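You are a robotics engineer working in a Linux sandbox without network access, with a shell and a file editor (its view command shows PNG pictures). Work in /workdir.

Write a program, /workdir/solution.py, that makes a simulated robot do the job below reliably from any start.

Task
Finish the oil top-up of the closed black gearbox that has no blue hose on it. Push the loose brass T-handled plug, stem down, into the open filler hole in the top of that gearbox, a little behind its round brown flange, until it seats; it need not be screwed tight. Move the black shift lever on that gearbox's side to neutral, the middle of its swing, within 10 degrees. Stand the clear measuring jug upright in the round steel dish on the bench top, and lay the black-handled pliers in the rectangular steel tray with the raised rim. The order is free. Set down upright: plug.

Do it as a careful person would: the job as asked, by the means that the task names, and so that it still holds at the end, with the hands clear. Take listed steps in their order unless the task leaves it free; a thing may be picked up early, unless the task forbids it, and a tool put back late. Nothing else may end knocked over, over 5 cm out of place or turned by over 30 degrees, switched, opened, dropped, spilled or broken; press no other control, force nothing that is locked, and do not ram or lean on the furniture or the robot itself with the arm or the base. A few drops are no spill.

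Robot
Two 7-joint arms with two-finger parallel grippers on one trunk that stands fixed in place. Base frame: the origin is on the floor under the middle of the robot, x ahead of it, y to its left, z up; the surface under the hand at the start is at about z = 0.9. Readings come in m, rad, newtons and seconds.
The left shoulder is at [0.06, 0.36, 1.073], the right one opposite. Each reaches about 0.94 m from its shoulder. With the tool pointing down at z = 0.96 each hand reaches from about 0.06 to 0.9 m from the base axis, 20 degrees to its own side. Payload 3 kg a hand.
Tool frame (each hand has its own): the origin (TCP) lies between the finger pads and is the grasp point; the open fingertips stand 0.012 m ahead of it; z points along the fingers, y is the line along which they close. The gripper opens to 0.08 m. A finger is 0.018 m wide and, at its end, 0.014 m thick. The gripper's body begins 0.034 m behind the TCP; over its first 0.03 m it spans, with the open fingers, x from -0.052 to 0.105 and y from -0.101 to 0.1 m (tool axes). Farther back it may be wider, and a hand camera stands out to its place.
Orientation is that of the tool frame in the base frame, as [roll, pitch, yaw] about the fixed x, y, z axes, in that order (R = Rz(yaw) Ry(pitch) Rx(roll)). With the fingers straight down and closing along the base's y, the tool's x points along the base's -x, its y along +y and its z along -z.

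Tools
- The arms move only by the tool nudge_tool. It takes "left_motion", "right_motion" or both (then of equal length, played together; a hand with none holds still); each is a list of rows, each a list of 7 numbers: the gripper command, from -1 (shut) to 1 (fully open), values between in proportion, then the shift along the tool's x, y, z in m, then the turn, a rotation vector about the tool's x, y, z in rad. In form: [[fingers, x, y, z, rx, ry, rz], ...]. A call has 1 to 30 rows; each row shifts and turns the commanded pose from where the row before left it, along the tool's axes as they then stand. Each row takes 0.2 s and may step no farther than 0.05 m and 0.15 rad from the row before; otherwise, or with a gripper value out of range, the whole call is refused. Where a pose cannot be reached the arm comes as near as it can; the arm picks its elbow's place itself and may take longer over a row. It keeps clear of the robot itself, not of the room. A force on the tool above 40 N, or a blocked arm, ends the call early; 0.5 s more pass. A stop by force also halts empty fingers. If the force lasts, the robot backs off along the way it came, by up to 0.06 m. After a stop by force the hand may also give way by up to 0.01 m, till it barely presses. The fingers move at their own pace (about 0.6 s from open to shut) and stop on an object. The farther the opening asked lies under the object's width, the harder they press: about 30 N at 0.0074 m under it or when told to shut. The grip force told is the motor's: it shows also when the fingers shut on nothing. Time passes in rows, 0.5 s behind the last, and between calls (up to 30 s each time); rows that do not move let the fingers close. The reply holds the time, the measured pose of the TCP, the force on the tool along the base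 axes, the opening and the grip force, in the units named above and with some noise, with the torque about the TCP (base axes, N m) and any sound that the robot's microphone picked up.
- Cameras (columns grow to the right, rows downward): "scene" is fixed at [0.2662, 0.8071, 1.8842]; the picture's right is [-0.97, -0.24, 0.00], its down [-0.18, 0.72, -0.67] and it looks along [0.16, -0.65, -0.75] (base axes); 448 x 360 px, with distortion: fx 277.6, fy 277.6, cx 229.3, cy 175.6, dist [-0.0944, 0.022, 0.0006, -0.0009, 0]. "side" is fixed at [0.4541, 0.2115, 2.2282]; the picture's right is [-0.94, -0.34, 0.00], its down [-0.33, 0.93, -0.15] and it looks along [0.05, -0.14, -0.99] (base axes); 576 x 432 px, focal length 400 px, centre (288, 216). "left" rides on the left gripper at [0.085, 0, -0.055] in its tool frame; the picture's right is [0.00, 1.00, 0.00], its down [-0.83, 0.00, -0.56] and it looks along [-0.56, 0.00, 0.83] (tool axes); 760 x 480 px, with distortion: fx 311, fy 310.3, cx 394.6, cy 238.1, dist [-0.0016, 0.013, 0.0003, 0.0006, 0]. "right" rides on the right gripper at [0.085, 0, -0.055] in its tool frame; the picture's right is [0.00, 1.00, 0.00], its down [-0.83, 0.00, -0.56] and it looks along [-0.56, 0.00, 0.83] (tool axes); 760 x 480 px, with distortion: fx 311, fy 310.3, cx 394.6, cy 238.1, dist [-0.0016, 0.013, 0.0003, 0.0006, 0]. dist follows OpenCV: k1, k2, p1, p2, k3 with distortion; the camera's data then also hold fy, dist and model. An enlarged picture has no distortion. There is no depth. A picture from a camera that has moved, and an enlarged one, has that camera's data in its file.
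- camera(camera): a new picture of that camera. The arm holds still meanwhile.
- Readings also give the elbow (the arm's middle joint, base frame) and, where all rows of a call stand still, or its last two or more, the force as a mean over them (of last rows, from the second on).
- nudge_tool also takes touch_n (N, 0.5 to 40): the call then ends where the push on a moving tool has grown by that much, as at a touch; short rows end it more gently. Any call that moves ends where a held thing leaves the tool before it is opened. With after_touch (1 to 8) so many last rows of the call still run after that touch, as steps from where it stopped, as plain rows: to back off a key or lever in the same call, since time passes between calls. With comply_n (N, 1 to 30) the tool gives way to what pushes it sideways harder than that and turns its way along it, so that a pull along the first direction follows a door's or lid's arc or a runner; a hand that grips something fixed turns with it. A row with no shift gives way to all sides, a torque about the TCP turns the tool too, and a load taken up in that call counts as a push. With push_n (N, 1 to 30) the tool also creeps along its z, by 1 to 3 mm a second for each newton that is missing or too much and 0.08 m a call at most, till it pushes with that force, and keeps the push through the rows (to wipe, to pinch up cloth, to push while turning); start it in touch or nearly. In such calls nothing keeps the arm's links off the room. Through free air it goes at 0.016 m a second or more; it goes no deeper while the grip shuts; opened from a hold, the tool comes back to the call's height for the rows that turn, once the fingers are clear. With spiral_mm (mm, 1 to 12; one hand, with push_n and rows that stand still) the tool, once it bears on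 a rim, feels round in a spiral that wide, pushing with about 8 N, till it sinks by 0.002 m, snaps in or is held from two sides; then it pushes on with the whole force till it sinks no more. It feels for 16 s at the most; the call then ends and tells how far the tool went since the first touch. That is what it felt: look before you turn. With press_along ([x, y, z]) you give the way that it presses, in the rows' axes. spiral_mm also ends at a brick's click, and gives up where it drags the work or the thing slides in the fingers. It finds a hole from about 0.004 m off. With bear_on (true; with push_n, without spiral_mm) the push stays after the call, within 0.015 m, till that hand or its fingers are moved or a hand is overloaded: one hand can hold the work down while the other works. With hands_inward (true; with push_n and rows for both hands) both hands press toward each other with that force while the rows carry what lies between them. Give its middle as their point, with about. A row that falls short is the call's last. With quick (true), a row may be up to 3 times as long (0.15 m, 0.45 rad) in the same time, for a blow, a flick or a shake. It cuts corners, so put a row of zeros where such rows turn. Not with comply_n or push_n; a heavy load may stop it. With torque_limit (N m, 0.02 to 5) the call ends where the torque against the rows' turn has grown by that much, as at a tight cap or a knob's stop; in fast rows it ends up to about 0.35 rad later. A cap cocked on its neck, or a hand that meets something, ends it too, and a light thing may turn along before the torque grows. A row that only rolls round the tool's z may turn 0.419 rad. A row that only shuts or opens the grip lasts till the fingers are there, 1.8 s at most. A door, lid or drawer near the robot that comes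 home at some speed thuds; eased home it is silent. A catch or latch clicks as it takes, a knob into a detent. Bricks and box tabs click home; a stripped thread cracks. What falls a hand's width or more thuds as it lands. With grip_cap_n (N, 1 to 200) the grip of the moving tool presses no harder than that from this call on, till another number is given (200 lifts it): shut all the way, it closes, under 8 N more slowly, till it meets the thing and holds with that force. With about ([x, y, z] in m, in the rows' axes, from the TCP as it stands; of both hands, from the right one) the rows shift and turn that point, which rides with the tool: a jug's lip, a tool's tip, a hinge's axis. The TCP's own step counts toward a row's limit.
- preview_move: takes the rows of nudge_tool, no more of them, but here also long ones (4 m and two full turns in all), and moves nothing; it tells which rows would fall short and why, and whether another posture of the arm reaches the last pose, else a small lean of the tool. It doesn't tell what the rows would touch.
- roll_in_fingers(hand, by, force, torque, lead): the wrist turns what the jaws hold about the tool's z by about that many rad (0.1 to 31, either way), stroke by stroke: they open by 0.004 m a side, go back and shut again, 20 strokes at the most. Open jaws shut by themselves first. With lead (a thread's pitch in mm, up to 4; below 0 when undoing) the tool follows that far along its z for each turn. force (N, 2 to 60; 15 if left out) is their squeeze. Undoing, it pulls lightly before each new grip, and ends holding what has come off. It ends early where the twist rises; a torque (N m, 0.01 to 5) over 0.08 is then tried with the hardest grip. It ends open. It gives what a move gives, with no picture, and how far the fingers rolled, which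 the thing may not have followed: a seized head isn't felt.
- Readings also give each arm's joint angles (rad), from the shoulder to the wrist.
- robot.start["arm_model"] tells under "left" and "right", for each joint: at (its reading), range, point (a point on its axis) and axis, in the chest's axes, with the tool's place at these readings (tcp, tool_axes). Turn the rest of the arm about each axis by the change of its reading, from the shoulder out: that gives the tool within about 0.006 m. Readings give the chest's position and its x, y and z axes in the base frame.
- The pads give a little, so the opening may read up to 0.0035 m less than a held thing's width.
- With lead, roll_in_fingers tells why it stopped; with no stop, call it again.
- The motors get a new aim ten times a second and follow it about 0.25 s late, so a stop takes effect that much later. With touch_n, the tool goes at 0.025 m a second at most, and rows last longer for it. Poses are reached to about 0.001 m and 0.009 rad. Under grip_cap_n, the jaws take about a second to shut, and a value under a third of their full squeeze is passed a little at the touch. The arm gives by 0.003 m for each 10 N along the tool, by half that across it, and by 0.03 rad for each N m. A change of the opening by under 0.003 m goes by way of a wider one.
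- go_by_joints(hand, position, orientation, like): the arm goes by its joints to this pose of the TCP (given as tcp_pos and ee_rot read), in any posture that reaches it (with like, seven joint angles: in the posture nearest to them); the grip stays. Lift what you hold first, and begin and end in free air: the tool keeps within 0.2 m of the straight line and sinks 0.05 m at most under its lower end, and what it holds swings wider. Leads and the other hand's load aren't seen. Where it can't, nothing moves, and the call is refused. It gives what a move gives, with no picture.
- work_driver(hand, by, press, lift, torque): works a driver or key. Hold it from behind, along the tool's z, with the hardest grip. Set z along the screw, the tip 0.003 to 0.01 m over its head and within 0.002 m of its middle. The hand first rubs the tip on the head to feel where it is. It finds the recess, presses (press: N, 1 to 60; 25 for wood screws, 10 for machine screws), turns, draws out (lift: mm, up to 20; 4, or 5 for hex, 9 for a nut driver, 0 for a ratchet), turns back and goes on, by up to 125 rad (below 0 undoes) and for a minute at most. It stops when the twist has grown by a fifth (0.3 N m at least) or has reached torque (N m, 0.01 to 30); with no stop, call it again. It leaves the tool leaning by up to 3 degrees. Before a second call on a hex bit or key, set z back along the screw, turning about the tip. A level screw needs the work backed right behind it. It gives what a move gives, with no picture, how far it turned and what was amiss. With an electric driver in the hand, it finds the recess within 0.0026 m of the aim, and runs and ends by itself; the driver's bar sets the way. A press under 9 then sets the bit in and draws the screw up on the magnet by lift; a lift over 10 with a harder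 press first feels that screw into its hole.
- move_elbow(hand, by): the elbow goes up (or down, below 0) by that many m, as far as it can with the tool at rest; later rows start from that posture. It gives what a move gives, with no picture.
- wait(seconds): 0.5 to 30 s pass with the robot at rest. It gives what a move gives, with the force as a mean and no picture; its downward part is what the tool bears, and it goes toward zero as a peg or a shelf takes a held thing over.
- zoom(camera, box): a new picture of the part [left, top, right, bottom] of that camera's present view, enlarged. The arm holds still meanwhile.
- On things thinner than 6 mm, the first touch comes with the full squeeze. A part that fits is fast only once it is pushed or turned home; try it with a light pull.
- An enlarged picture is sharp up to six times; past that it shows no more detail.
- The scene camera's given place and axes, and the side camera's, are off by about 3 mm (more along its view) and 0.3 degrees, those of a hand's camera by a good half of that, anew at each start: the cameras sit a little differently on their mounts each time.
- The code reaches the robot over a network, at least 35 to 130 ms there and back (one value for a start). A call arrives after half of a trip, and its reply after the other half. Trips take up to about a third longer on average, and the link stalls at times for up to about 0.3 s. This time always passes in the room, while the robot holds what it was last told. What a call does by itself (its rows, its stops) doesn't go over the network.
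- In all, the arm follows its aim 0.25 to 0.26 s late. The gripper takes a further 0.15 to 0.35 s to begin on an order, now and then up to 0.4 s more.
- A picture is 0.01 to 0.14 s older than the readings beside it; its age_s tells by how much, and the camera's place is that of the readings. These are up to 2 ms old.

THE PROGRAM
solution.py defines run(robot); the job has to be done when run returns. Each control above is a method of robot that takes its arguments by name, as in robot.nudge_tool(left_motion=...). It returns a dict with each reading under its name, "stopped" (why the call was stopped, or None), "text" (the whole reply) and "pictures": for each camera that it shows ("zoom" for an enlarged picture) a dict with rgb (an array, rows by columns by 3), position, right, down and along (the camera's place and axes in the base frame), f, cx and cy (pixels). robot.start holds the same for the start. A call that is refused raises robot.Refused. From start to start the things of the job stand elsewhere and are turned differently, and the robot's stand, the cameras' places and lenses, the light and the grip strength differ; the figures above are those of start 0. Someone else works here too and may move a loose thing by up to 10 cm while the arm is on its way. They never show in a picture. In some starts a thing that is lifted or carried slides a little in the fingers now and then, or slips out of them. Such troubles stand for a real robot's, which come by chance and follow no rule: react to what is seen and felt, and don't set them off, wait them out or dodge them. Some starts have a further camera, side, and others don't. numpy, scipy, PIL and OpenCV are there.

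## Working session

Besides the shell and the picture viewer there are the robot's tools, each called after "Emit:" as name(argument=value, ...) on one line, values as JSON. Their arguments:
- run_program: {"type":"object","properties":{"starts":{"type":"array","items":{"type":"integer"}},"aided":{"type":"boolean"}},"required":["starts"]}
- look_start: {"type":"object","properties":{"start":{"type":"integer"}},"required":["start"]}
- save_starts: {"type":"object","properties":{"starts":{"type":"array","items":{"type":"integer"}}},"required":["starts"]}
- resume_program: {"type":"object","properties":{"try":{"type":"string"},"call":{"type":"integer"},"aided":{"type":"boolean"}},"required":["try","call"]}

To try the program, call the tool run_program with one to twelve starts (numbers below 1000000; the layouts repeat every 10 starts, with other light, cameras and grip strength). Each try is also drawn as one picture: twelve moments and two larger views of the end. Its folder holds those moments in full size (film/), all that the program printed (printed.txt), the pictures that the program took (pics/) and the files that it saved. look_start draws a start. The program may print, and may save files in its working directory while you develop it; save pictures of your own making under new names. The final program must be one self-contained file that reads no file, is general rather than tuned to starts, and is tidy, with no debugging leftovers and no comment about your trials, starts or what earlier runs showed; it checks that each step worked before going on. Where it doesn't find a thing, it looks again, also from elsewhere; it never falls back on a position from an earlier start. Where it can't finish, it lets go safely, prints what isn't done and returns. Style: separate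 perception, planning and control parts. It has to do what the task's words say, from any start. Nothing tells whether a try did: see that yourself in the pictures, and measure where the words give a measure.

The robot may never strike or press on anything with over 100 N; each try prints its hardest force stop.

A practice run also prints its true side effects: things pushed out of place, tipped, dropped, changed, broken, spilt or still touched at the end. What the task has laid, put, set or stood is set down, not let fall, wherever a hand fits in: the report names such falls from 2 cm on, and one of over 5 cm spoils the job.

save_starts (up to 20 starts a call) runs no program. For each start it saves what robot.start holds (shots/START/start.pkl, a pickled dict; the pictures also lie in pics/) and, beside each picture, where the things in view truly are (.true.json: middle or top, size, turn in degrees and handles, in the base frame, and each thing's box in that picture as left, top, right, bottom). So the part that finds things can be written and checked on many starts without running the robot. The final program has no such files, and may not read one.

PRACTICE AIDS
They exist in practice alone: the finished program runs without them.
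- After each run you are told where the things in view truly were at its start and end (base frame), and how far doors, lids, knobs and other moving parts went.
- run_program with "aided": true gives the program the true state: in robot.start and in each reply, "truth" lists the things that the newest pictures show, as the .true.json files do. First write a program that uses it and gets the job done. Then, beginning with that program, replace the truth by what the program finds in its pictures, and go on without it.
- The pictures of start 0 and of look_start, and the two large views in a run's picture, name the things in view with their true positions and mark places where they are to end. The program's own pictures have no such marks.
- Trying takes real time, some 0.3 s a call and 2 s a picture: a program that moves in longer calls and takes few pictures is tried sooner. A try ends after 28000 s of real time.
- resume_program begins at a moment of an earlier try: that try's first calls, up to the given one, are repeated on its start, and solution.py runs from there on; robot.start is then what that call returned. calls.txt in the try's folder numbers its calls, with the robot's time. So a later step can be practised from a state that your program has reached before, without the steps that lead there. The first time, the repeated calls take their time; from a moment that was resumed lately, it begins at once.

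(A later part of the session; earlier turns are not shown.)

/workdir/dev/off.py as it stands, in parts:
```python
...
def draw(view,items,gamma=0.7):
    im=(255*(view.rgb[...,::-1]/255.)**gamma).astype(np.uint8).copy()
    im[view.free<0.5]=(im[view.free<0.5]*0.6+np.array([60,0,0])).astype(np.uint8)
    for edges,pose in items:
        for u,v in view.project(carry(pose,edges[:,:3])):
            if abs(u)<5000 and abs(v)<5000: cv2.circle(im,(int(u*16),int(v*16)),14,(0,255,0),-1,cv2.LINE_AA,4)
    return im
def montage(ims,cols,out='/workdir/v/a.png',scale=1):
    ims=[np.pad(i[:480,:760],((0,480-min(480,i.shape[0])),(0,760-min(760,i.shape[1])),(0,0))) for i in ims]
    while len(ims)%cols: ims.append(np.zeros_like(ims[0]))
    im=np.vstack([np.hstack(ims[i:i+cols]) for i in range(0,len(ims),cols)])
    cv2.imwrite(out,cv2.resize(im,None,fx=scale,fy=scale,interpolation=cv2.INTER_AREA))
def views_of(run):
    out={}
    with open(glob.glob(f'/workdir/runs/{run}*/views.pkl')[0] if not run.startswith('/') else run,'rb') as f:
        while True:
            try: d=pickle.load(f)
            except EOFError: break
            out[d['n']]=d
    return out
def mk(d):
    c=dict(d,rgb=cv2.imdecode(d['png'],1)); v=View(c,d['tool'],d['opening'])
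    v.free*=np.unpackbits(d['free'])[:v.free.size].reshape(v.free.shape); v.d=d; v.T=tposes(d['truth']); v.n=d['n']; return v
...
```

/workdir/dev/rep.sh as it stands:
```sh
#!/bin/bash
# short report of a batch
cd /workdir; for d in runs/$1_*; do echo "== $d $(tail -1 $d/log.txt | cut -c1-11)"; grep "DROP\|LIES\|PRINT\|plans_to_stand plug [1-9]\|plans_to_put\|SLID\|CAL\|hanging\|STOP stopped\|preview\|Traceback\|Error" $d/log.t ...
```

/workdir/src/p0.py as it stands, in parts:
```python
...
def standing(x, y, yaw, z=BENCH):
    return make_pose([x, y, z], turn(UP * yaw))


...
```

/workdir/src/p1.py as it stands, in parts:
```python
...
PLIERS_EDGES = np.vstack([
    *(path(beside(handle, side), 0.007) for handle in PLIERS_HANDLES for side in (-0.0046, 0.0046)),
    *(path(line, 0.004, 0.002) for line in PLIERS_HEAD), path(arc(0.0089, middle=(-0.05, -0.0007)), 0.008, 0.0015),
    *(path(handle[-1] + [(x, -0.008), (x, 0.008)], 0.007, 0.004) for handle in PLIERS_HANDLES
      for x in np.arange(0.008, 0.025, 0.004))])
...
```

Emit:
run_program(starts=[28,34,41,42,43,46], aided=true)

```text
start 28: the program ran to its end; ended at 156 s after 122 calls; force stops 0; side effects: none; picture: runs/020_start28/film.png
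truly, at the start (base frame, m): oil filler plug middle [0.39, 0.2, 0.918], turned -90.0 degrees; bolted gearbox middle [0.636, 0.08, 1.065], turned 90.0 degrees; bolted shift lever middle [0.565, -0.017, 1.171], turned to 31.9 degrees (shut -32.0, open 32.0); measuring jug middle [0.318, -0.184, 0.972], turned 169.0 degrees; parts dish top [0.622, -0.226, 0.914], turned 16.0 degrees; circlip pliers middle [0.521, 0.419, 0.905], turned -90.0 degrees; drying tray top [0.318, 0.469, 0.901], turned 172.0 degrees; bolted output coupling middle [0.47, 0.06, 1.112], turned to 0.0 degrees (shut 0.0, open 360.0); inner mounting bolt middle [0.65, -0.107, 1.148], turned to 0.0 degrees (shut 0.0, open 14283.0); bolt shank middle [0.65, -0.07, 1.148], slid to 0.0 (shut 0.0, open 0.063); bolt shank middle [0.65, 0.257, 1.149], slid to 0.0 (shut 0.0, open 0.042); outer mounting bolt middle [0.65, 0.283, 1.149], turned to 0.0 degrees (shut 0.0, open 9474.0)
truly, at the end (base frame, m): oil filler plug middle [0.567, 0.096, 1.208], turned -88.0 degrees; bolted gearbox middle [0.636, 0.08, 1.065], turned 90.0 degrees; bolted shift lever middle [0.561, -0.017, 1.172], turned to 0.0 degrees (shut -32.0, open 32.0); measuring jug middle [0.606, -0.226, 0.986], turned 166.0 degrees; parts dish top [0.622, -0.226, 0.914], turned 16.0 degrees; circlip pliers middle [0.317, 0.453, 0.909], turned 179.0 degrees; drying tray top [0.318, 0.469, 0.901], turned 172.0 degrees; bolted output coupling middle [0.47, 0.06, 1.112], turned to 0.0 degrees (shut 0.0, open 360.0); outer mounting bolt middle [0.65, 0.283, 1.149], turned to 0.0 degrees (shut 0.0, open 9474.0); bolt shank middle [0.65, 0.257, 1.149], slid to 0.0 (shut 0.0, open 0.042); inner mounting bolt middle [0.65, -0.107, 1.148],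 turned to 0.0 degrees (shut 0.0, open 14283.0)
truly, parts that move: bolted shift lever turns from -32 (shut) to 32 (open) degrees: 31.9 at the start, 0 to 31.9 on the way, 0 at the end; bolted output coupling turns from 0 (shut) to 360 (open) degrees: 0 at the start, 0 to 0 on the way, 0 at the end; inner mounting bolt turns from 0 (shut) to 14283 (open) degrees: 0 at the start, 0 to 0 on the way, 0 at the end; bolt shank slides from 0 (shut) to 63 (open) mm: 0 at the start, 0 to 0 on the way, 0 at the end; bolt shank slides from 0 (shut) to 42 (open) mm: 0 at the start, 0 to 0 on the way, 0 at the end; outer mounting bolt turns from 0 (shut) to 9474 (open) degrees: 0 at the start, 0 to 0 on the way, 0 at the end; bolted input shaft turns from 0 (shut) to 360 (open) degrees: 0 at the start, 0 to 0 on the way, 0 at the end; heater dial turns from 0 (shut) to 90 (open) degrees: 0 at the start, 0 to 0 on the way, 0 at the end

start 34: the program ran to its end; ended at 172 s after 151 calls; force stops 0; side effects: none; picture: runs/020_start34/film.png
truly, at the start (base frame, m): oil filler plug middle [0.39, 0.15, 0.918], turned -90.0 degrees; bolted gearbox middle [0.636, 0.03, 1.065], turned 90.0 degrees; bolted shift lever middle [0.565, -0.067, 1.171], turned to 31.9 degrees (shut -32.0, open 32.0); measuring jug middle [0.291, -0.18, 0.972], turned -3.0 degrees; parts dish top [0.549, -0.299, 0.914], turned 85.0 degrees; circlip pliers middle [0.521, 0.369, 0.905], turned -90.0 degrees; drying tray top [0.347, 0.283, 0.901], turned -176.0 degrees; inner mounting bolt middle [0.65, -0.157, 1.148], turned to 0.0 degrees (shut 0.0, open 14283.0); bolt shank middle [0.65, -0.12, 1.148], slid to 0.0 (shut 0.0, open 0.063); bolted output coupling middle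 [0.47, 0.01, 1.112], turned to 0.0 degrees (shut 0.0, open 360.0); bolt shank middle [0.65, 0.207, 1.149], slid to 0.0 (shut 0.0, open 0.042); outer mounting bolt middle [0.65, 0.233, 1.149], turned to 0.0 degrees (shut 0.0, open 9474.0)
truly, at the end (base frame, m): oil filler plug middle [0.567, 0.046, 1.208], turned -89.0 degrees; bolted gearbox middle [0.636, 0.03, 1.065], turned 90.0 degrees; bolted shift lever middle [0.561, -0.067, 1.172], turned to -0.0 degrees (shut -32.0, open 32.0); measuring jug middle [0.54, -0.292, 0.986], turned 135.0 degrees; parts dish top [0.549, -0.299, 0.914], turned 85.0 degrees; circlip pliers middle [0.35, 0.27, 0.909], turned -169.0 degrees; drying tray top [0.347, 0.283, 0.901], turned -176.0 degrees; bolted output coupling middle [0.47, 0.01, 1.112], turned to 0.0 degrees (shut 0.0, open 360.0); outer mounting bolt middle [0.65, 0.233, 1.149], turned to 0.0 degrees (shut 0.0, open 9474.0); bolt shank middle [0.65, 0.207, 1.149], slid to 0.0 (shut 0.0, open 0.042); inner mounting bolt middle [0.65, -0.157, 1.148], turned to 0.0 degrees (shut 0.0, open 14283.0); bolt shank middle [0.65, -0.12, 1.148], slid to 0.0 (shut 0.0, open 0.063)
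truly, parts that move: bolted shift lever turns from -32 (shut) to 32 (open) degrees: 31.9 at the start, -0.1 to 31.9 on the way, -0 at the end; inner mounting bolt turns from 0 (shut) to 14283 (open) degrees: 0 at the start, 0 to 0 on the way, 0 at the end; bolt shank slides from 0 (shut) to 63 (open) mm: 0 at the start, 0 to 0 on the way, 0 at the end; bolted output coupling turns from 0 (shut) to 360 (open) degrees: 0 at the start, 0 to 0 on the way, 0 at the end; bolt shank slides from 0 (shut) to 42 (open) mm: 0 at the start, 0 to 0 on the way, 0 at the end; outer mounting bolt turns from 0 (shut) to 9474 (open) degrees: 0 at the start, 0 to 0 on the way, 0 at the end; bolted input shaft turns from 0 (shut) to 360 (open) degrees: 0 at the start, 0 to 0 on the way, 0 at the end; spanners drawer slides from 0 (shut) to 400 (open) mm: 0 at the start, 0 to 0 on the way, 0 at the end
pliers: stopped in row 8 (left hand): the held thing left the tool; the commanded pose is now the measured one

start 41: the program ran to its end; ended at 136 s after 123 calls; force stops 0; side effects: none; picture: runs/020_start41/film.png
truly, at the start (base frame, m): oil filler plug middle [0.39, 0.1, 0.918], turned -90.0 degrees; bolted gearbox middle [0.636, -0.02, 1.065], turned 90.0 degrees; bolted shift lever middle [0.565, -0.118, 1.171], turned to 31.9 degrees (shut -32.0, open 32.0); measuring jug middle [0.27, -0.122, 0.972], turned -90.0 degrees; parts dish top [0.62, -0.314, 0.914], turned -57.0 degrees; circlip pliers middle [0.522, 0.319, 0.905], turned -90.0 degrees; drying tray top [0.336, 0.28, 0.901], turned 15.0 degrees; outer mounting bolt middle [0.65, 0.183, 1.149], turned to 0.0 degrees (shut 0.0, open 9474.0); bolt shank middle [0.65, 0.157, 1.149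], slid to 0.0 (shut 0.0, open 0.042); bolted output coupling middle [0.47, -0.04, 1.112], turned to 0.0 degrees (shut 0.0, open 360.0); inner mounting bolt middle [0.65, -0.207, 1.148], turned to 0.0 degrees (shut 0.0, open 14283.0); bolt shank middle [0.65, -0.17, 1.148], slid to 0.0 (shut 0.0, open 0.063); clutch spring middle [0.812, 0.247, 1.189], turned -82.0 degrees; clutch spring middle [0.8, 0.337, 1.195], turned -82.0 degrees; clutch spring middle [0.815, 0.225, 1.165], turned -82.0 degrees; clutch spring middle [0.796, 0.363, 1.174], turned -82.0 degrees
truly, at the end (base frame, m): oil filler plug middle [0.567, -0.004, 1.208], turned -90.0 degrees; bolted gearbox middle [0.636, -0.02, 1.065], turned 90.0 degrees; bolted shift lever middle [0.561, -0.118, 1.172], turned to -0.0 degrees (shut -32.0, open 32.0); measuring jug middle [0.601, -0.325, 0.986], turned -141.0 degrees; parts dish top [0.62, -0.314, 0.914], turned -57.0 degrees; circlip pliers middle [0.335, 0.268, 0.909], turned -158.0 degrees; drying tray top [0.336, 0.28, 0.901], turned 15.0 degrees; bolted output coupling middle [0.47, -0.04, 1.112], turned to 0.0 degrees (shut 0.0, open 360.0); inner mounting bolt middle [0.65, -0.207, 1.148], turned to 0.0 degrees (shut 0.0, open 14283.0); outer mounting bolt middle [0.65, 0.183, 1.149], turned to 0.0 degrees (shut 0.0, open 9474.0); bolt shank middle [0.65, -0.17, 1.148], slid to 0.0 (shut 0.0, open 0.063); bolt shank middle [0.65, 0.157, 1.149], slid to 0.0 (shut 0.0, open 0.042)
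truly, parts that move: bolted shift lever turns from -32 (shut) to 32 (open) degrees: 31.9 at the start, -0.2 to 31.9 on the way, -0 at the end; outer mounting bolt turns from 0 (shut) to 9474 (open) degrees: 0 at the start, 0 to 0 on the way, 0 at the end; bolt shank slides from 0 (shut) to 42 (open) mm: 0 at the start, 0 to 0 on the way, 0 at the end; bolted output coupling turns from 0 (shut) to 360 (open) degrees: 0 at the start, 0 to 0 on the way, 0 at the end; inner mounting bolt turns from 0 (shut) to 14283 (open) degrees: 0 at the start, 0 to 0 on the way, 0 at the end; bolt shank slides from 0 (shut) to 63 (open) mm: 0 at the start, 0 to 0 on the way, 0 at the end; bolted input shaft turns from 0 (shut) to 360 (open) degrees: 0 at the start, 0 to 0 on the way, 0 at the end; spanners drawer slides from 0 (shut) to 400 (open) mm: 0 at the start, 0 to 0 on the way, 0 at the end

start 42: the program ran to its end; ended at 239 s after 188 calls; force stops 0; side effects: none; picture: runs/020_start42/film.png
truly, at the start (base frame, m): oil filler plug middle [0.44, 0.2, 0.918], turned -90.0 degrees; bolted gearbox middle [0.686, 0.08, 1.065], turned 90.0 degrees; bolted shift lever middle [0.615, -0.018, 1.171], turned to 31.9 degrees (shut -32.0, open 32.0); measuring jug middle [0.35, -0.194, 0.972], turned -8.0 degrees; parts dish top [0.672, -0.245, 0.914], turned 101.0 degrees; circlip pliers middle [0.572, 0.419, 0.905], turned -90.0 degrees; drying tray top [0.373, 0.48, 0.901], turned -7.0 degrees; inner mounting bolt middle [0.7, -0.107, 1.148], turned to 0.0 degrees (shut 0.0, open 14283.0); bolt shank middle [0.7, -0.07, 1.148], slid to 0.0 (shut 0.0, open 0.063); bolted output coupling middle [0.52, 0.06, 1.112], turned to 0.0 degrees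 (shut 0.0, open 360.0); bolt shank middle [0.7, 0.256, 1.149], slid to 0.0 (shut 0.0, open 0.042); outer mounting bolt middle [0.7, 0.283, 1.149], turned to 0.0 degrees (shut 0.0, open 9474.0)
truly, at the end (base frame, m): oil filler plug middle [0.617, 0.096, 1.208], turned -179.0 degrees; bolted gearbox middle [0.686, 0.08, 1.065], turned 90.0 degrees; bolted shift lever middle [0.611, -0.018, 1.172], turned to 0.0 degrees (shut -32.0, open 32.0); measuring jug middle [0.664, -0.251, 0.986], turned -141.0 degrees; parts dish top [0.672, -0.245, 0.914], turned 101.0 degrees; circlip pliers middle [0.366, 0.491, 0.909], turned 0.0 degrees; drying tray top [0.373, 0.48, 0.901], turned -7.0 degrees; bolted output coupling middle [0.52, 0.06, 1.112], turned to 0.0 degrees (shut 0.0, open 360.0)
truly, parts that move: bolted shift lever turns from -32 (shut) to 32 (open) degrees: 31.9 at the start, 0 to 31.9 on the way, 0 at the end; inner mounting bolt turns from 0 (shut) to 14283 (open) degrees: 0 at the start, 0 to 0 on the way, 0 at the end; bolt shank slides from 0 (shut) to 63 (open) mm: 0 at the start, 0 to 0 on the way, 0 at the end; bolted output coupling turns from 0 (shut) to 360 (open) degrees: 0 at the start, 0 to 0 on the way, 0 at the end; bolt shank slides from 0 (shut) to 42 (open) mm: 0 at the start, 0 to 0 on the way, 0 at the end; outer mounting bolt turns from 0 (shut) to 9474 (open) degrees: 0 at the start, 0 to 0 on the way, 0 at the end; bolted input shaft turns from 0 (shut) to 360 (open) degrees: 0 at the start, 0 to 0 on the way, 0 at the end; heater dial turns from 0 (shut) to 90 (open) degrees: 0 at the start, 0 to 0 on the way, 0 at the end
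pliers: stopped in row 5 (left hand): the held thing left the tool; the commanded pose is now the measured one
plug: stopped in row 11 (left hand): the held thing left the tool; the commanded pose is now the measured one

start 43: the program ran to its end; ended at 141 s after 115 calls; force stops 0; side effects: none; picture: runs/020_start43/film.png
truly, at the start (base frame, m): oil filler plug middle [0.44, 0.0, 0.918], turned -90.0 degrees; bolted gearbox middle [0.686, -0.12, 1.065], turned 90.0 degrees; bolted shift lever middle [0.615, -0.217, 1.171], turned to 31.9 degrees (shut -32.0, open 32.0); measuring jug middle [0.372, -0.318, 0.972], turned 71.0 degrees; parts dish top [0.623, -0.459, 0.914], turned -153.0 degrees; circlip pliers middle [0.571, 0.219, 0.905], turned -90.0 degrees; drying tray top [0.42, 0.194, 0.901], turned -83.0 degrees; bolted output coupling middle [0.52, -0.14, 1.112], turned to 0.0 degrees (shut 0.0, open 360.0); bolt shank middle [0.7, 0.057, 1.149], slid to 0.0 (shut 0.0, open 0.042); outer mounting bolt middle [0.7, 0.083, 1.149], turned to 0.0 degrees (shut 0.0, open 9474.0); bolt shank middle [0.7, -0.27, 1.148], slid to 0.0 (shut 0.0, open 0.063); inner mounting bolt middle [0.7, -0.307, 1.148], turned to 0.0 degrees (shut 0.0, open 14283.0)
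truly, at the end (base frame, m): oil filler plug middle [0.617, -0.104, 1.208], turned -90.0 degrees; bolted gearbox middle [0.686, -0.12, 1.065], turned 90.0 degrees; bolted shift lever middle [0.611, -0.217, 1.172], turned to 0.0 degrees (shut -32.0, open 32.0); measuring jug middle [0.611, -0.449, 0.986], turned 135.0 degrees; parts dish top [0.623, -0.459, 0.914], turned -153.0 degrees; circlip pliers middle [0.439, 0.2, 0.909], turned -76.0 degrees; drying tray top [0.42, 0.194, 0.901], turned -83.0 degrees; bolted output coupling middle [0.52, -0.14, 1.112], turned to 0.0 degrees (shut 0.0, open 360.0); bolt shank middle [0.7, -0.27, 1.148], slid to 0.0 (shut 0.0, open 0.063); inner mounting bolt middle [0.7, -0.307, 1.148], turned to 0.0 degrees (shut 0.0, open 14283.0)
truly, parts that move: bolted shift lever turns from -32 (shut) to 32 (open) degrees: 31.9 at the start, 0 to 31.9 on the way, 0 at the end; bolted output coupling turns from 0 (shut) to 360 (open) degrees: 0 at the start, 0 to 0 on the way, 0 at the end; bolt shank slides from 0 (shut) to 42 (open) mm: 0 at the start, 0 to 0 on the way, 0 at the end; outer mounting bolt turns from 0 (shut) to 9474 (open) degrees: 0 at the start, 0 to 0 on the way, 0 at the end; bolt shank slides from 0 (shut) to 63 (open) mm: 0 at the start, 0 to 0 on the way, 0 at the end; inner mounting bolt turns from 0 (shut) to 14283 (open) degrees: 0 at the start, 0 to 0 on the way, 0 at the end; bolted input shaft turns from 0 (shut) to 360 (open) degrees: 0 at the start, 0 to 0 on the way, 0 at the end; spanners drawer slides from 0 (shut) to 400 (open) mm: 0 at the start, 0 to 0 on the way, 0 at the end

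start 46: the program ran to its end; ended at 196 s after 160 calls; force stops 0; side effects: none; picture: runs/020_start46/film.png
truly, at the start (base frame, m): oil filler plug middle [0.39, 0.15, 0.918], turned -90.0 degrees; bolted gearbox middle [0.636, 0.03, 1.065], turned 90.0 degrees; bolted shift lever middle [0.565, -0.068, 1.171], turned to 31.9 degrees (shut -32.0, open 32.0); measuring jug middle [0.338, -0.207, 0.972], turned -91.0 degrees; parts dish top [0.53, -0.348, 0.914], turned 157.0 degrees; circlip pliers middle [0.522, 0.369, 0.905], turned -90.0 degrees; drying tray top [0.345, 0.454, 0.901], turned 89.0 degrees; bolted output coupling middle [0.47, 0.01, 1.112], turned to 0.0 degrees (shut 0.0, open 360.0); bolt shank middle [0.65, 0.207, 1.149], slid to 0.0 (shut 0.0, open 0.042); outer mounting bolt middle [0.65, 0.233, 1.149], turned to 0.0 degrees (shut 0.0, open 9474.0)
truly, at the end (base frame, m): oil filler plug middle [0.567, 0.046, 1.208], turned -89.0 degrees; bolted gearbox middle [0.636, 0.03, 1.065], turned 90.0 degrees; bolted shift lever middle [0.561, -0.068, 1.172], turned to 0.0 degrees (shut -32.0, open 32.0); measuring jug middle [0.518, -0.359, 0.986], turned -140.0 degrees; parts dish top [0.53, -0.348, 0.914], turned 157.0 degrees; circlip pliers middle [0.36, 0.458, 0.909], turned -83.0 degrees; drying tray top [0.345, 0.454, 0.901], turned 89.0 degrees; bolted output coupling middle [0.47, 0.01, 1.112], turned to 0.0 degrees (shut 0.0, open 360.0); outer mounting bolt middle [0.65, 0.233, 1.149], turned to 0.0 degrees (shut 0.0, open 9474.0); bolt shank middle [0.65, 0.207, 1.149], slid to 0.0 (shut 0.0, open 0.042); inner mounting bolt middle [0.65, -0.157, 1.148], turned to 0.0 degrees (shut 0.0, open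 14283.0); bolt shank middle [0.65, -0.12, 1.148], slid to 0.0 (shut 0.0, open 0.063)
truly, parts that move: bolted shift lever turns from -32 (shut) to 32 (open) degrees: 31.9 at the start, 0 to 31.9 on the way, 0 at the end; bolted output coupling turns from 0 (shut) to 360 (open) degrees: 0 at the start, 0 to 0 on the way, 0 at the end; bolt shank slides from 0 (shut) to 42 (open) mm: 0 at the start, 0 to 0 on the way, 0 at the end; outer mounting bolt turns from 0 (shut) to 9474 (open) degrees: 0 at the start, 0 to 0 on the way, 0 at the end; inner mounting bolt turns from 0 (shut) to 14283 (open) degrees: 0 at the start, 0 to 0 on the way, 0 at the end; bolt shank slides from 0 (shut) to 63 (open) mm: 0 at the start, 0 to 0 on the way, 0 at the end; bolted input shaft turns from 0 (shut) to 360 (open) degrees: 0 at the start, 0 to 0 on the way, 0 at the end; spanners drawer slides from 0 (shut) to 400 (open) mm: 0 at the start, 0 to 0 on the way, 0 at the end
pliers: no pliers where expected
```

```bash
cd /workdir; dev/rep.sh 020 190; for s in 34 42 46; do echo == $s; grep -n -B7 -A14 "PRINT pliers" runs/020_start$s/log.txt | cut -c1-190; done
```

```text
== runs/020_start28 [122 153.7]
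[107 142.4] CAL True left plug (0.5652,0.0965,1.1897) y-88 t0 err[-1.8  0.5  0.7] -0 vs hole [-0.5 -0.6  0.7]
== runs/020_start34 [151 170.2]
[ 74  90.6]    mv l 14  [0.4655 0.3339 0.9643] w 0.0 j7 0.621 STOP stopped in row 8 (left hand): the held thing left the tool; the commanded pose is now the measured one 
[ 74  90.6] PRINT pliers: stopped in row 8 (left hand): the held thing left the tool; the commanded pose is now the measured one
[137 161.5] CAL True left plug (0.5663,0.0454,1.1892) y92 t0 err[-0.7 -0.6  0.2] 1 vs hole [ 0.1 -0.5  0.2]
== runs/020_start41 [123 134.3]
[108 125.1] CAL True left plug (0.5669,-0.0056,1.1883) y90 t0 err[-0.1 -1.6 -0.7] 0 vs hole [-0.4 -0.5 -0.7]
== runs/020_start42 [188 237.1]
[ 67  88.2]    mv l 5  [0.5792 0.4386 0.9639] w 0.0 j7 -2.244 STOP stopped in row 5 (left hand): the held thing left the tool; the commanded pose is now the measured one 
[ 67  88.2] PRINT pliers: stopped in row 5 (left hand): the held thing left the tool; the commanded pose is now the measured one
[115 151.6]    mv l 14  [0.4392 0.2022 1.1861] w 0.0 j7 -1.07 STOP stopped in row 11 (left hand): the held thing left the tool; the commanded pose is now the measured one ['heard: thud']
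[115 151.6] PRINT plug: stopped in row 11 (left hand): the held thing left the tool; the commanded pose is now the measured one
[123 159.7] plans_to_stand plug 3 [('l', 2.27, -72), ('l', 3.28, -72), ('l', 9.2, -72)] 0.0s
[135 179.6] hanging plug (0.5201,0.3087,0.9084) y-162 t24 err[ 0.1 -4.3  5.4] -1
[168 216.0] CAL False left plug (0.6110,0.0953,1.1923) y-179 t1 err[-5.  -1.7 -5.7] 0 vs hole [-0.3  0.2  3.3]
[170 223.2]    mv l 5 {'push_n': 12, 'spiral_mm': 4} [0.6109 0.0958 1.2197] w 0.0074 j7 0.456 STOP stopped in row 5 (left hand): it sank and bears again, or is held from two sides; the comma
[174 229.4] CAL True left plug (0.6126,0.0947,1.1880) y-179 t0 err[-4.4 -1.3 -1. ] 0 vs hole [ 1.2 -0.4 -1. ]
== runs/020_start43 [115 139.3]
[100 129.8] CAL True right plug (0.6160,-0.1039,1.1900) y-90 t0 err[-1.   0.1  1. ] 0 vs hole [-0.1  0.9  1. ]
== runs/020_start46 [160 194.0]
[ 77  95.9] PRINT pliers: no pliers where expected
[140 170.4] CAL False left plug (0.5675,0.0448,1.1936) y91 t1 err[ 2.5 -2.2 -5.4] 0 vs hole [-0.9 -0.   4.6]
[142 179.2]    mv l 5 {'push_n': 12, 'spiral_mm': 4} [0.5667 0.0438 1.2188] w 0.0074 j7 -0.988 STOP stopped in row 5 (left hand): it sank and bears again, or is held from two sides; the comm
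[146 185.2] CAL True left plug (0.5690,0.0436,1.1891) y91 t1 err[ 2.  -2.4  0.1] 0 vs hole [ 0.6 -1.2  0.1]
== 34
133-[ 67  82.8]   fit [64, 67] 0.68 pliers (0.5110,0.3789,0.9000) y82 t0 err[ 3.5  0.9 -0. ] -1
134-[ 68  85.1]    mv l 8 {'touch_n': 3} [0.5311 0.3853 0.9131] w 0.0243 j7 1.086  
135-[ 69  85.1]   fit [69] 0.82 pliers (0.5110,0.3790,0.9000) y83 t0 err[ 3.5  1.  -0. ] -1
136-[ 70  86.2]    mv l 1 {'grip_cap_n': 200} [0.5313 0.3853 0.9132] w 0.0096 j7 1.086  
137-[ 71  87.8]    mv l 5  [0.5316 0.3843 0.9627] w 0.0096 j7 1.084  
138-[ 73  88.6]    mv l 1  [0.5317 0.3844 0.9643] w 0.0096 j7 1.084  
139-[ 74  90.6]    mv l 14  [0.4655 0.3339 0.9643] w 0.0 j7 0.621 STOP stopped in row 8 (left hand): the held thing left the tool; the commanded pose is now the measured one 
140:[ 74  90.6] PRINT pliers: stopped in row 8 (left hand): the held thing left the tool; the commanded pose is now the measured one
141-[ 75  91.7]    mv l 1 {'grip_cap_n': 200} [0.466  0.3342 0.9638] w 0.0249 j7 0.621  
142-[ 76  94.0]    mv l 9 {'touch_n': 8} [0.4658 0.3353 1.0081] w 0.0249 j7 0.616  
143-[ 77  95.2]    mv r 1 {'grip_cap_n': 200} [ 0.3088 -0.2694  1.37  ] w 0.08 j7 0.15  
144-[ 78  97.8]    mv l 10  [0.3448 0.3363 1.3698] w 0.0249 j7 0.613  
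145-[ 79  99.5]    mv l 6  [0.3111 0.2719 1.3709] w 0.0249 j7 0.269  
146-[ 80 101.0]    mv l 1 {'grip_cap_n': 200} [0.311  0.2717 1.3707] w 0.0799 j7 0.269  
147-[ 82 101.0] sight 2 [0.46, 0.42, 0.42, 0.41, 0.39] pliers (0.3459,-0.4905,0.9000) y-93 t0 err[-157.  -840.3    0. ] -169 1.9s
148-[ 83 101.0] sight 1 [0.47, 0.1, 0.1, 0.1, 0.1] pliers (0.3465,-0.4898,0.9000) y-94 t0 err[-156.4 -839.6    0. ] -169 0.2s
149-[ 83 101.0]   fit [83] 0.46 pliers (0.3465,-0.4898,0.9000) y-94 t0 err[-156.4 -839.6    0. ] -169
150-[ 83 101.0]   fit [83] 0.46 pliers (0.3465,-0.4898,0.9000) y-94 t0 err[-156.4 -839.6    0. ] -169
151-[ 83 101.0]   fit [83] 0.44 pliers (0.3465,-0.4944,0.9045) y-97 t19 err[-156.4 -844.2    4.5] -173
152-[ 84 101.0] sight 1 [0.44, 0.39, 0.08, 0.08, 0.08] pliers (0.3440,-0.4533,0.9000) y-99 t0 err[-158.9 -803.1   -0. ] -174 0.2s
153-[ 84 101.0]   fit [84] 0.43 pliers (0.3441,-0.4560,0.9000) y-98 t0 err[-158.8 -805.8    0. ] -174
154-[ 84 101.0]   fit [84] 0.44 pliers (0.3441,-0.4535,0.9000) y-99 t0 err[-158.8 -803.3   -0. ] -174
== 42
116-[ 62  82.8]    mv l 4  [0.5783 0.4392 0.9488] w 0.0239 j7 -2.285  
117-[ 63  82.8]   fit [63] 0.50 pliers (0.5648,0.4340,0.9000) y79 t0 err[6.3 6.  0. ] -5
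118-[ 63  82.8]   fit [61, 63] 0.53 pliers (0.5590,0.4330,0.9000) y83 t0 err[0.5 5.  0. ] -1
119-[ 64  85.2]    mv l 8 {'touch_n': 3} [0.5798 0.4383 0.913 ] w 0.0239 j7 -2.358  
120-[ 65  85.2]   fit [65] 0.53 pliers (0.5611,0.4354,0.9000) y82 t0 err[2.6 7.4 0. ] -2
121-[ 66  86.3]    mv l 1 {'grip_cap_n': 200} [0.5799 0.4382 0.9133] w 0.0093 j7 -2.358  
122-[ 67  88.2]    mv l 5  [0.5792 0.4386 0.9639] w 0.0 j7 -2.244 STOP stopped in row 5 (left hand): the held thing left the tool; the commanded pose is now the measured one 
123:[ 67  88.2] PRINT pliers: stopped in row 5 (left hand): the held thing left the tool; the commanded pose is now the measured one
124-[ 68  89.4]    mv l 1 {'grip_cap_n': 200} [0.5792 0.4386 0.9639] w 0.0249 j7 -2.244  
125-[ 69  91.8]    mv l 9 {'touch_n': 8} [0.5796 0.4389 1.009 ] w 0.0249 j7 -2.166  
126-[ 70  92.9]    mv r 1 {'grip_cap_n': 200} [ 0.3087 -0.2682  1.3694] w 0.08 j7 0.199  
127-[ 71  95.6]    mv l 10  [0.4594 0.4387 1.3714] w 0.0249 j7 -1.957  
128-[ 72  99.5]    mv l 17  [0.3093 0.2707 1.3706] w 0.0249 j7 0.239  
129-[ 73 101.1]    mv l 1 {'grip_cap_n': 200} [0.3093 0.2704 1.3705] w 0.0802 j7 0.239  
130-[ 75 101.1] sight 2 [0.54, 0.46, 0.44, 0.42, 0.42] pliers (0.5493,0.4281,0.9000) y88 t0 err[-8.   0.3  0. ] 4 2.1s
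131-[ 76 101.1] sight 1 [0.82, 0.06, 0.06, 0.06, 0.06] pliers (0.5531,0.4278,0.9000) y83 t0 err[-4.3  0.   0. ] -1 0.2s
132-[ 76 101.1]   fit [76] 0.60 pliers (0.5507,0.4279,0.9000) y85 t0 err[-6.7  0.1  0. ] 1
133-[ 76 101.1]   fit [76] 0.82 pliers (0.5531,0.4278,0.9000) y83 t0 err[-4.3  0.   0. ] -1
134-[ 76 101.1]   fit [76] 0.62 pliers (0.5509,0.4271,0.8968) y84 t7 err[-6.4 -0.7 -3.2] -1
135-[ 77 101.1] sight 1 [0.34, 0.29, 0.04, 0.04, 0.04] pliers (0.4104,0.5554,0.9000) y-18 t0 err[-147.   127.6    0. ] -103 0.2s
136-[ 77 101.1]   fit [77] 0.39 pliers (0.4017,0.5489,0.9000) y-24 t0 err[-155.6  121.1   -0. ] -109
137-[ 77 101.1]   fit [77] 0.39 pliers (0.4017,0.5488,0.9000) y-24 t0 err[-155.7  121.1   -0. ] -109
== 46
143-[ 74  94.0]   fit [74] 0.62 pliers (0.4492,0.4612,0.8988) y78 t7 err[-25.9 143.   -1.2] 29
144-[ 74  94.0] plans_to_goal pliers 4 [('l', 3.32, -125), ('l', 3.32, 54), ('l', 3.99, -93), ('l', 4.65, 86)] 0.0s
145-[ 76  95.9]    mv l 3  [0.4726 0.4668 1.0238] w 0.0241 j7 -1.965  
146-[ 77  95.9] sight 1 [0.46, 0.34, 0.33, 0.3, 0.3] pliers (0.4546,0.5273,0.9000) y71 t0 err[-20.5 209.2   0. ] 23 0.4s
147-[ 77  95.9]   fit [77] 0.27 pliers (0.4513,0.4544,0.9000) y73 t0 err[-23.8 136.3   0. ] 25
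148-[ 77  95.9]   fit [77] 0.46 pliers (0.4547,0.5272,0.9000) y71 t0 err[-20.4 209.1   0. ] 23
149-[ 77  95.9]   fit [77] 0.48 pliers (0.4576,0.5295,0.9060) y72 t12 err[-17.5 211.4   6. ] 23
150:[ 77  95.9] PRINT pliers: no pliers where expected
151-[ 78  97.7]    mv l 1 {'grip_cap_n': 200} [0.4728 0.4668 1.0237] w 0.0392 j7 -1.965  
152-[ 79 100.0]    mv l 9 {'touch_n': 8} [0.4733 0.4669 1.0673] w 0.0392 j7 -1.967  
153-[ 80 101.2]    mv r 1 {'grip_cap_n': 200} [ 0.3096 -0.2702  1.3683] w 0.08 j7 0.223  
154-[ 81 103.6]    mv l 9  [0.3518 0.4683 1.3689] w 0.0392 j7 -2.012  
155-[ 82 107.7]    mv l 18  [0.3115 0.2694 1.3679] w 0.0392 j7 0.187  
156-[ 83 109.4]    mv l 1 {'grip_cap_n': 200} [0.3114 0.269  1.368 ] w 0.0801 j7 0.185  
157-[ 85 109.4] sight 2 [0.5, 0.45, 0.44, 0.42, 0.42] pliers (0.4762,0.3164,0.9000) y46 t0 err[ 1.1 -1.7  0. ] -3 2.0s
158-[ 86 109.4] sight 1 [0.82, 0.18, 0.18, 0.18, 0.18] pliers (0.4786,0.3206,0.9000) y48 t0 err[3.5 2.5 0. ] -1 0.2s
159-[ 86 109.4]   fit [86] 0.82 pliers (0.4786,0.3206,0.9000) y48 t0 err[ 3.5  2.5 -0. ] -1
160-[ 86 109.4]   fit [86] 0.82 pliers (0.4786,0.3206,0.9000) y48 t0 err[3.5 2.5 0. ] -1
161-[ 86 109.4]   fit [86] 0.84 pliers (0.4771,0.3194,0.9005) y46 t5 err[2.  1.3 0.5] -2
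162-[ 87 109.4] sight 1 [0.46, 0.01, 0.01, 0.01, 0.01] pliers (0.3459,-0.4928,0.9000) y-94 t0 err[-129.3 -810.9    0. ] -142 0.2s
163-[ 87 109.4]   fit [87] 0.46 pliers (0.3459,-0.4928,0.9000) y-94 t0 err[-129.2 -810.9   -0. ] -142
164-[ 87 109.4]   fit [87] 0.46 pliers (0.3459,-0.4928,0.9000) y-94 t0 err[-129.2 -810.9   -0. ] -142
```

```bash
cd /workdir; sed -n 100,145p runs/020_start46/log.txt | cut -c1-170; echo; sed -n 154,200p runs/020_start34/log.txt | cut -c1-170
```

```text
[ 50  59.3] sight 1 [0.81, 0.32, 0.27, 0.23, 0.19] dish (0.5289,-0.3493,0.9000) y0 t0 err[-1.1 -1.3  0. ] 0 0.2s
[ 50  59.3]   fit [50] 0.81 dish (0.5289,-0.3492,0.9000) y0 t0 err[-1.1 -1.2  0. ] 0
[ 50  59.3]   fit [50] 0.81 dish (0.5289,-0.3493,0.9000) y0 t0 err[-1.1 -1.3  0. ] 0
[ 52  62.8]    mv r 13 {'touch_n': 3} [ 0.4881 -0.312   1.0355] w 0.0033 j7 -0.641 STOP touch 
[ 53  64.0]    mv r 1 {'grip_cap_n': 200} [ 0.4881 -0.3121  1.0356] w 0.0496 j7 -0.642  
[ 54  65.3]    mv r 4  [ 0.4846 -0.3097  1.0791] w 0.0496 j7 -0.642  
[ 55  66.3]    mv r 2  [ 0.4811 -0.3069  1.1432] w 0.0496 j7 -0.646  
[ 56  66.3] sight 1 [0.75, 0.23, 0.23, 0.23, 0.2] jug (0.5285,-0.3509,0.9140) y-138 t0 err[-0.7 -1.2  0. ] 2 0.3s
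[ 56  66.3]   fit [56] 0.73 jug (0.5284,-0.3510,0.9141) y-138 t0 err[-0.7 -1.3  0.1] 2
[ 56  66.3]   fit [56] 0.75 jug (0.5284,-0.3509,0.9140) y-138 t0 err[-0.7 -1.2  0. ] 2
[ 56  66.3]   fit [56] 0.90 jug (0.5293,-0.3513,0.9124) y-138 t0 err[ 0.2 -1.6 -1.6] 2
[ 56  66.3] sight 1 [0.74, 0.74, 0.23, 0.22, 0.17] dish (0.5286,-0.3487,0.9000) y0 t0 err[-1.4 -0.7  0. ] 0 0.1s
[ 56  66.3]   fit [56] 0.74 dish (0.5286,-0.3487,0.9000) y0 t0 err[-1.4 -0.7  0. ] 0
[ 56  66.3]   fit [56] 0.74 dish (0.5286,-0.3487,0.9000) y0 t0 err[-1.4 -0.7  0. ] 0
[ 56  66.3] plans_to_goal pliers 4 [('l', 1.78, -114), ('l', 1.98, -82), ('l', 2.02, 65), ('l', 2.91, 97)] 0.0s
[ 57  69.1]    mv r 8  [ 0.3099 -0.2703  1.3683] w 0.0496 j7 0.225  
[ 59  73.2]    mv l 17  [0.4143 0.3888 1.3713] w 0.0241 j7 -1.682  
[ 60  76.5]    mv l 10  [0.533  0.3872 1.0265] w 0.0241 j7 -1.756  
[ 61  76.5] sight 1 [0.6, 0.55, 0.54, 0.35, 0.35] pliers (0.4507,0.4649,0.9000) y72 t0 err[-57.8  86.9   0. ] -11 0.4s
[ 61  76.5]   fit [61] 0.54 pliers (0.5114,0.3758,0.9000) y80 t0 err[ 2.9 -2.2 -0. ] -3
[ 61  76.5]   fit [61] 0.60 pliers (0.4506,0.4649,0.9000) y72 t0 err[-57.9  86.9  -0. ] -11
[ 61  76.5]   fit [61] 0.60 pliers (0.4483,0.4614,0.8969) y80 t10 err[-60.2  83.4  -3.1] -4
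[ 61  76.5] plans_to_goal pliers 4 [('l', 3.22, 54), ('l', 3.22, -125), ('l', 3.87, -93), ('l', 4.53, 86)] 0.0s
[ 63  82.3]    mv l 23  [0.4729 0.468  1.0262] w 0.0241 j7 0.899  
[ 64  82.3] sight 1 [0.69, 0.48, 0.47, 0.34, 0.29] pliers (0.5008,0.3816,0.9000) y84 t0 err[-7.7  3.6  0. ] -0 0.4s
[ 64  82.3]   fit [64] 0.27 pliers (0.4535,0.4615,0.9000) y79 t0 err[-55.   83.5  -0. ] -5
[ 64  82.3]   fit [64] 0.69 pliers (0.5007,0.3816,0.9000) y83 t0 err[-7.8  3.6  0. ] -0
[ 64  82.3]   fit [64] 0.74 pliers (0.5049,0.3823,0.8927) y81 t12 err[-3.6  4.3 -7.3] -2
[ 64  82.3] plans_to_goal pliers 4 [('l', 1.74, -114), ('l', 1.98, 65), ('l', 2.84, -82), ('l', 3.77, 97)] 0.0s
[ 66  88.5]    mv l 23  [0.5227 0.3895 1.0258] w 0.0241 j7 -1.731  
[ 67  88.5] sight 1 [0.56, 0.47, 0.37, 0.33, 0.26] pliers (0.5116,0.3761,0.9000) y80 t0 err[ 3.1 -1.9 -0. ] -3 0.4s
[ 67  88.5]   fit [67] 0.61 pliers (0.5084,0.3755,0.9000) y83 t0 err[-0.1 -2.5  0. ] -1
[ 67  88.5]   fit [67] 0.61 pliers (0.5085,0.3756,0.9000) y83 t0 err[-0.  -2.4  0. ] -1
[ 67  88.5]   fit [67] 0.66 pliers (0.5051,0.3689,0.8931) y83 t8 err[-3.4 -9.1 -6.9] -1
[ 68  90.5]    mv l 4  [0.5302 0.3828 0.952 ] w 0.0241 j7 -1.838  
[ 69  91.3]    mv l 1  [0.5293 0.3834 0.9484] w 0.0241 j7 -1.85  
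[ 70  91.3]   fit [70] 0.10 pliers (0.5032,0.3759,0.9000) y61 t0 err[28.  57.8  0. ] 12
[ 71  93.0]    mv l 1  [0.5306 0.3822 0.9626] w 0.0241 j7 -1.815  
[ 71  93.0] plans_to_goal pliers 4 [('l', 1.78, -114), ('l', 2.02, 65), ('l', 2.19, -82), ('l', 3.12, 97)] 0.0s
[ 73  94.0]    mv l 2  [0.5285 0.3827 1.0239] w 0.0241 j7 -1.742  
[ 74  94.0] sight 1 [0.61, 0.56, 0.48, 0.35, 0.35] pliers (0.4501,0.4642,0.9000) y73 t0 err[-25. 146.  -0.] 24 0.4s
[ 74  94.0]   fit [74] 0.13 pliers (0.4932,0.3640,0.9000) y60 t0 err[18.1 45.9  0. ] 11
[ 74  94.0]   fit [74] 0.61 pliers (0.4501,0.4641,0.9000) y73 t0 err[-25. 146.   0.] 24
[ 74  94.0]   fit [74] 0.62 pliers (0.4492,0.4612,0.8988) y78 t7 err[-25.9 143.   -1.2] 29
[ 74  94.0] plans_to_goal pliers 4 [('l', 3.32, -125), ('l', 3.32, 54), ('l', 3.99, -93), ('l', 4.65, 86)] 0.0s
[ 76  95.9]    mv l 3  [0.4726 0.4668 1.0238] w 0.0241 j7 -1.965  

[ 84 101.0]   fit [84] 0.44 pliers (0.3441,-0.4535,0.9000) y-99 t0 err[-158.8 -803.3   -0. ] -174
[ 84 101.0]   fit [84] 0.49 pliers (0.3420,-0.4567,0.9062) y-91 t24 err[-160.9 -806.5    6.2] -166
[ 85 101.0] sight 1 [0.45, 0.32, 0.0, 0.0, 0.0] pliers (0.3517,-0.5333,0.9000) y-93 t0 err[-151.2 -883.1    0. ] -169 0.2s
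[ 85 101.0]   fit [85] 0.41 pliers (0.3517,-0.5161,0.9000) y-99 t0 err[-151.2 -865.9   -0. ] -175
[ 85 101.0]   fit [85] 0.45 pliers (0.3517,-0.5333,0.9000) y-93 t0 err[-151.2 -883.1    0. ] -169
[ 85 101.0]   fit [85] 0.46 pliers (0.3520,-0.5259,0.8958) y-95 t15 err[-150.9 -875.7   -4.2] -171
[ 86 101.0] sight 1 [0.82, 0.39, 0.09, 0.09, 0.09] pliers (0.5064,0.3499,0.9000) y75 t0 err[ 3.5  0.1 -0. ] -1 0.2s
[ 86 101.0]   fit [86] 0.46 pliers (0.4946,0.3389,0.9000) y72 t0 err[ -8.3 -10.8   0. ] -3
[ 86 101.0]   fit [86] 0.82 pliers (0.5064,0.3500,0.9000) y75 t0 err[ 3.5  0.2 -0. ] -1
[ 86 101.0]   fit [86] 0.65 pliers (0.5068,0.3508,0.8945) y76 t3 err[ 3.9  1.  -5.5] 0
[ 86 101.0] plans_to_goal pliers 2 [('l', 2.48, 57), ('l', 2.97, -122)] 0.0s
[ 88 107.2]    mv l 9  [0.4075 0.3573 1.3714] w 0.0243 j7 0.958  
[ 89 109.7]    mv l 10  [0.5272 0.3548 1.0245] w 0.0243 j7 0.977  
[ 90 109.7] sight 1 [0.6, 0.34, 0.28, 0.23, 0.21] pliers (0.5043,0.3517,0.9000) y77 t0 err[1.4 1.9 0. ] 1 0.3s
[ 90 109.7]   fit [90] 0.60 pliers (0.5043,0.3517,0.9000) y77 t0 err[ 1.5  1.9 -0. ] 1
[ 90 109.7]   fit [90] 0.60 pliers (0.5043,0.3516,0.9000) y77 t0 err[1.4 1.8 0. ] 1
[ 90 109.7]   fit [90] 0.64 pliers (0.5048,0.3524,0.8948) y76 t3 err[ 1.9  2.6 -5.2] 0
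[ 91 111.5]    mv l 4  [0.5261 0.3576 0.9495] w 0.0243 j7 1.012  
[ 92 111.5]   fit [92] 0.56 pliers (0.5039,0.3514,0.9000) y77 t0 err[1.  1.6 0. ] 1
[ 92 111.5]   fit [90, 92] 0.58 pliers (0.5042,0.3515,0.9000) y77 t0 err[1.3 1.7 0. ] 1
[ 93 113.9]    mv l 8 {'touch_n': 3} [0.5254 0.3583 0.9129] w 0.0243 j7 1.03  
[ 94 113.9]   fit [94] 0.76 pliers (0.5058,0.3509,0.9000) y75 t0 err[ 2.9  1.1 -0. ] -1
[ 95 115.2]    mv l 1 {'grip_cap_n': 200} [0.5254 0.3584 0.9135] w 0.0097 j7 1.028  
[ 96 116.7]    mv l 5  [0.526  0.3567 0.9639] w 0.0096 j7 1.019  
[ 98 117.5]    mv l 1  [0.5264 0.3579 0.9648] w 0.0096 j7 1.018  
[ 99 120.7]    mv l 13  [0.375  0.2641 0.9652] w 0.0096 j7 0.014  
[100 120.7] sight 1 [0.94, 0.77, 0.75, 0.57, 0.34] tray (0.3493,0.2818,0.9000) y4 t0 err[ 2.3 -1.2  0. ] 0 0.4s
[100 120.7]   fit [100] 0.94 tray (0.3492,0.2819,0.9000) y4 t0 err[ 2.2 -1.1  0. ] 0
[100 120.7]   fit [100] 0.94 tray (0.3492,0.2818,0.9000) y4 t0 err[ 2.2 -1.2  0. ] 0
[102 122.0]    mv l 1  [0.3727 0.2646 0.9663] w 0.0096 j7 0.01  
[103 125.0]    mv l 13 {'touch_n': 3} [0.3713 0.2659 0.9176] w 0.0096 j7 0.01 STOP touch 
[104 126.1]    mv l 1 {'grip_cap_n': 200} [0.3714 0.2658 0.9177] w 0.0244 j7 0.01  
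[105 127.3]    mv l 3  [0.3723 0.2655 0.9531] w 0.0244 j7 0.009  
[106 128.2]    mv l 2  [0.3717 0.2648 1.028 ] w 0.0244 j7 0.009  
[107 128.2] sight 1 [0.87, 0.39, 0.33, 0.3, 0.27] pliers (0.3586,0.2832,0.9000) y5 t0 err[ 2.4 -1.8 -4. ] 0 0.3s
[107 128.2]   fit [107] 0.94 pliers (0.3582,0.2833,0.9042) y5 t0 err[ 2.  -1.7  0.2] 0
[107 128.2]   fit [107] 0.94 pliers (0.3582,0.2833,0.9042) y5 t0 err[ 2.  -1.7  0.2] 0
[107 128.2]   fit [107] 0.99 pliers (0.3579,0.2828,0.9049) y5 t5 err[ 1.7 -2.1  0.9] 0
[107 128.2] sight 1 [1.21, 0.79, 0.61, 0.55, 0.34] tray (0.3491,0.2818,0.9000) y4 t0 err[ 2.1 -1.2 -0. ] 0 0.2s
[107 128.2]   fit [107] 1.21 tray (0.3491,0.2818,0.9000) y4 t0 err[ 2.1 -1.2  0. ] 0
[107 128.2]   fit [107] 1.21 tray (0.3492,0.2818,0.9000) y4 t0 err[ 2.2 -1.2 -0. ] 0
[107 128.2] plans_to_goal plug 6 [('l', 3.31, -89), ('l', 3.91, -89), ('r', 4.5, 90), ('r', 5.53, 90)] 0.1s
[109 130.3]    mv l 1  [0.3715 0.265  1.0407] w 0.0355 j7 0.009  
[110 133.2]    mv l 11  [0.3945 0.1484 1.0402] w 0.0355 j7 -1.009  
[111 133.2] sight 1 [0.89, 0.65, 0.64, 0.61] plug (0.3894,0.1488,0.8996) y91 t0 err[-0.6 -1.2 -0.4] 1 0.2s
[111 133.2]   fit [111] 0.88 plug (0.3895,0.1488,0.8996) y91 t0 err[-0.5 -1.2 -0.4] 1
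[111 133.2]   fit [111] 0.88 plug (0.3894,0.1489,0.8996) y91 t0 err[-0.6 -1.1 -0.4] 1
```

```bash
cd /workdir/dev; cat > w7.py <<'E'
from off import *
V=views_of('020_start46'); ims=[]
F=standing(.4506,.4649,np.radians(72))
for n in (61,64,67,74):
    v=mk(V[n]); ims.append(draw(v,[(PLIERS_EDGES,F)]))
V=views_of('020_start42')
for n in (61,63):
    v=mk(V[n]); ims.append(draw(v,[]))
montage(ims,3,scale=0.8)
E
python w7.py
```

```text
(no output)
```

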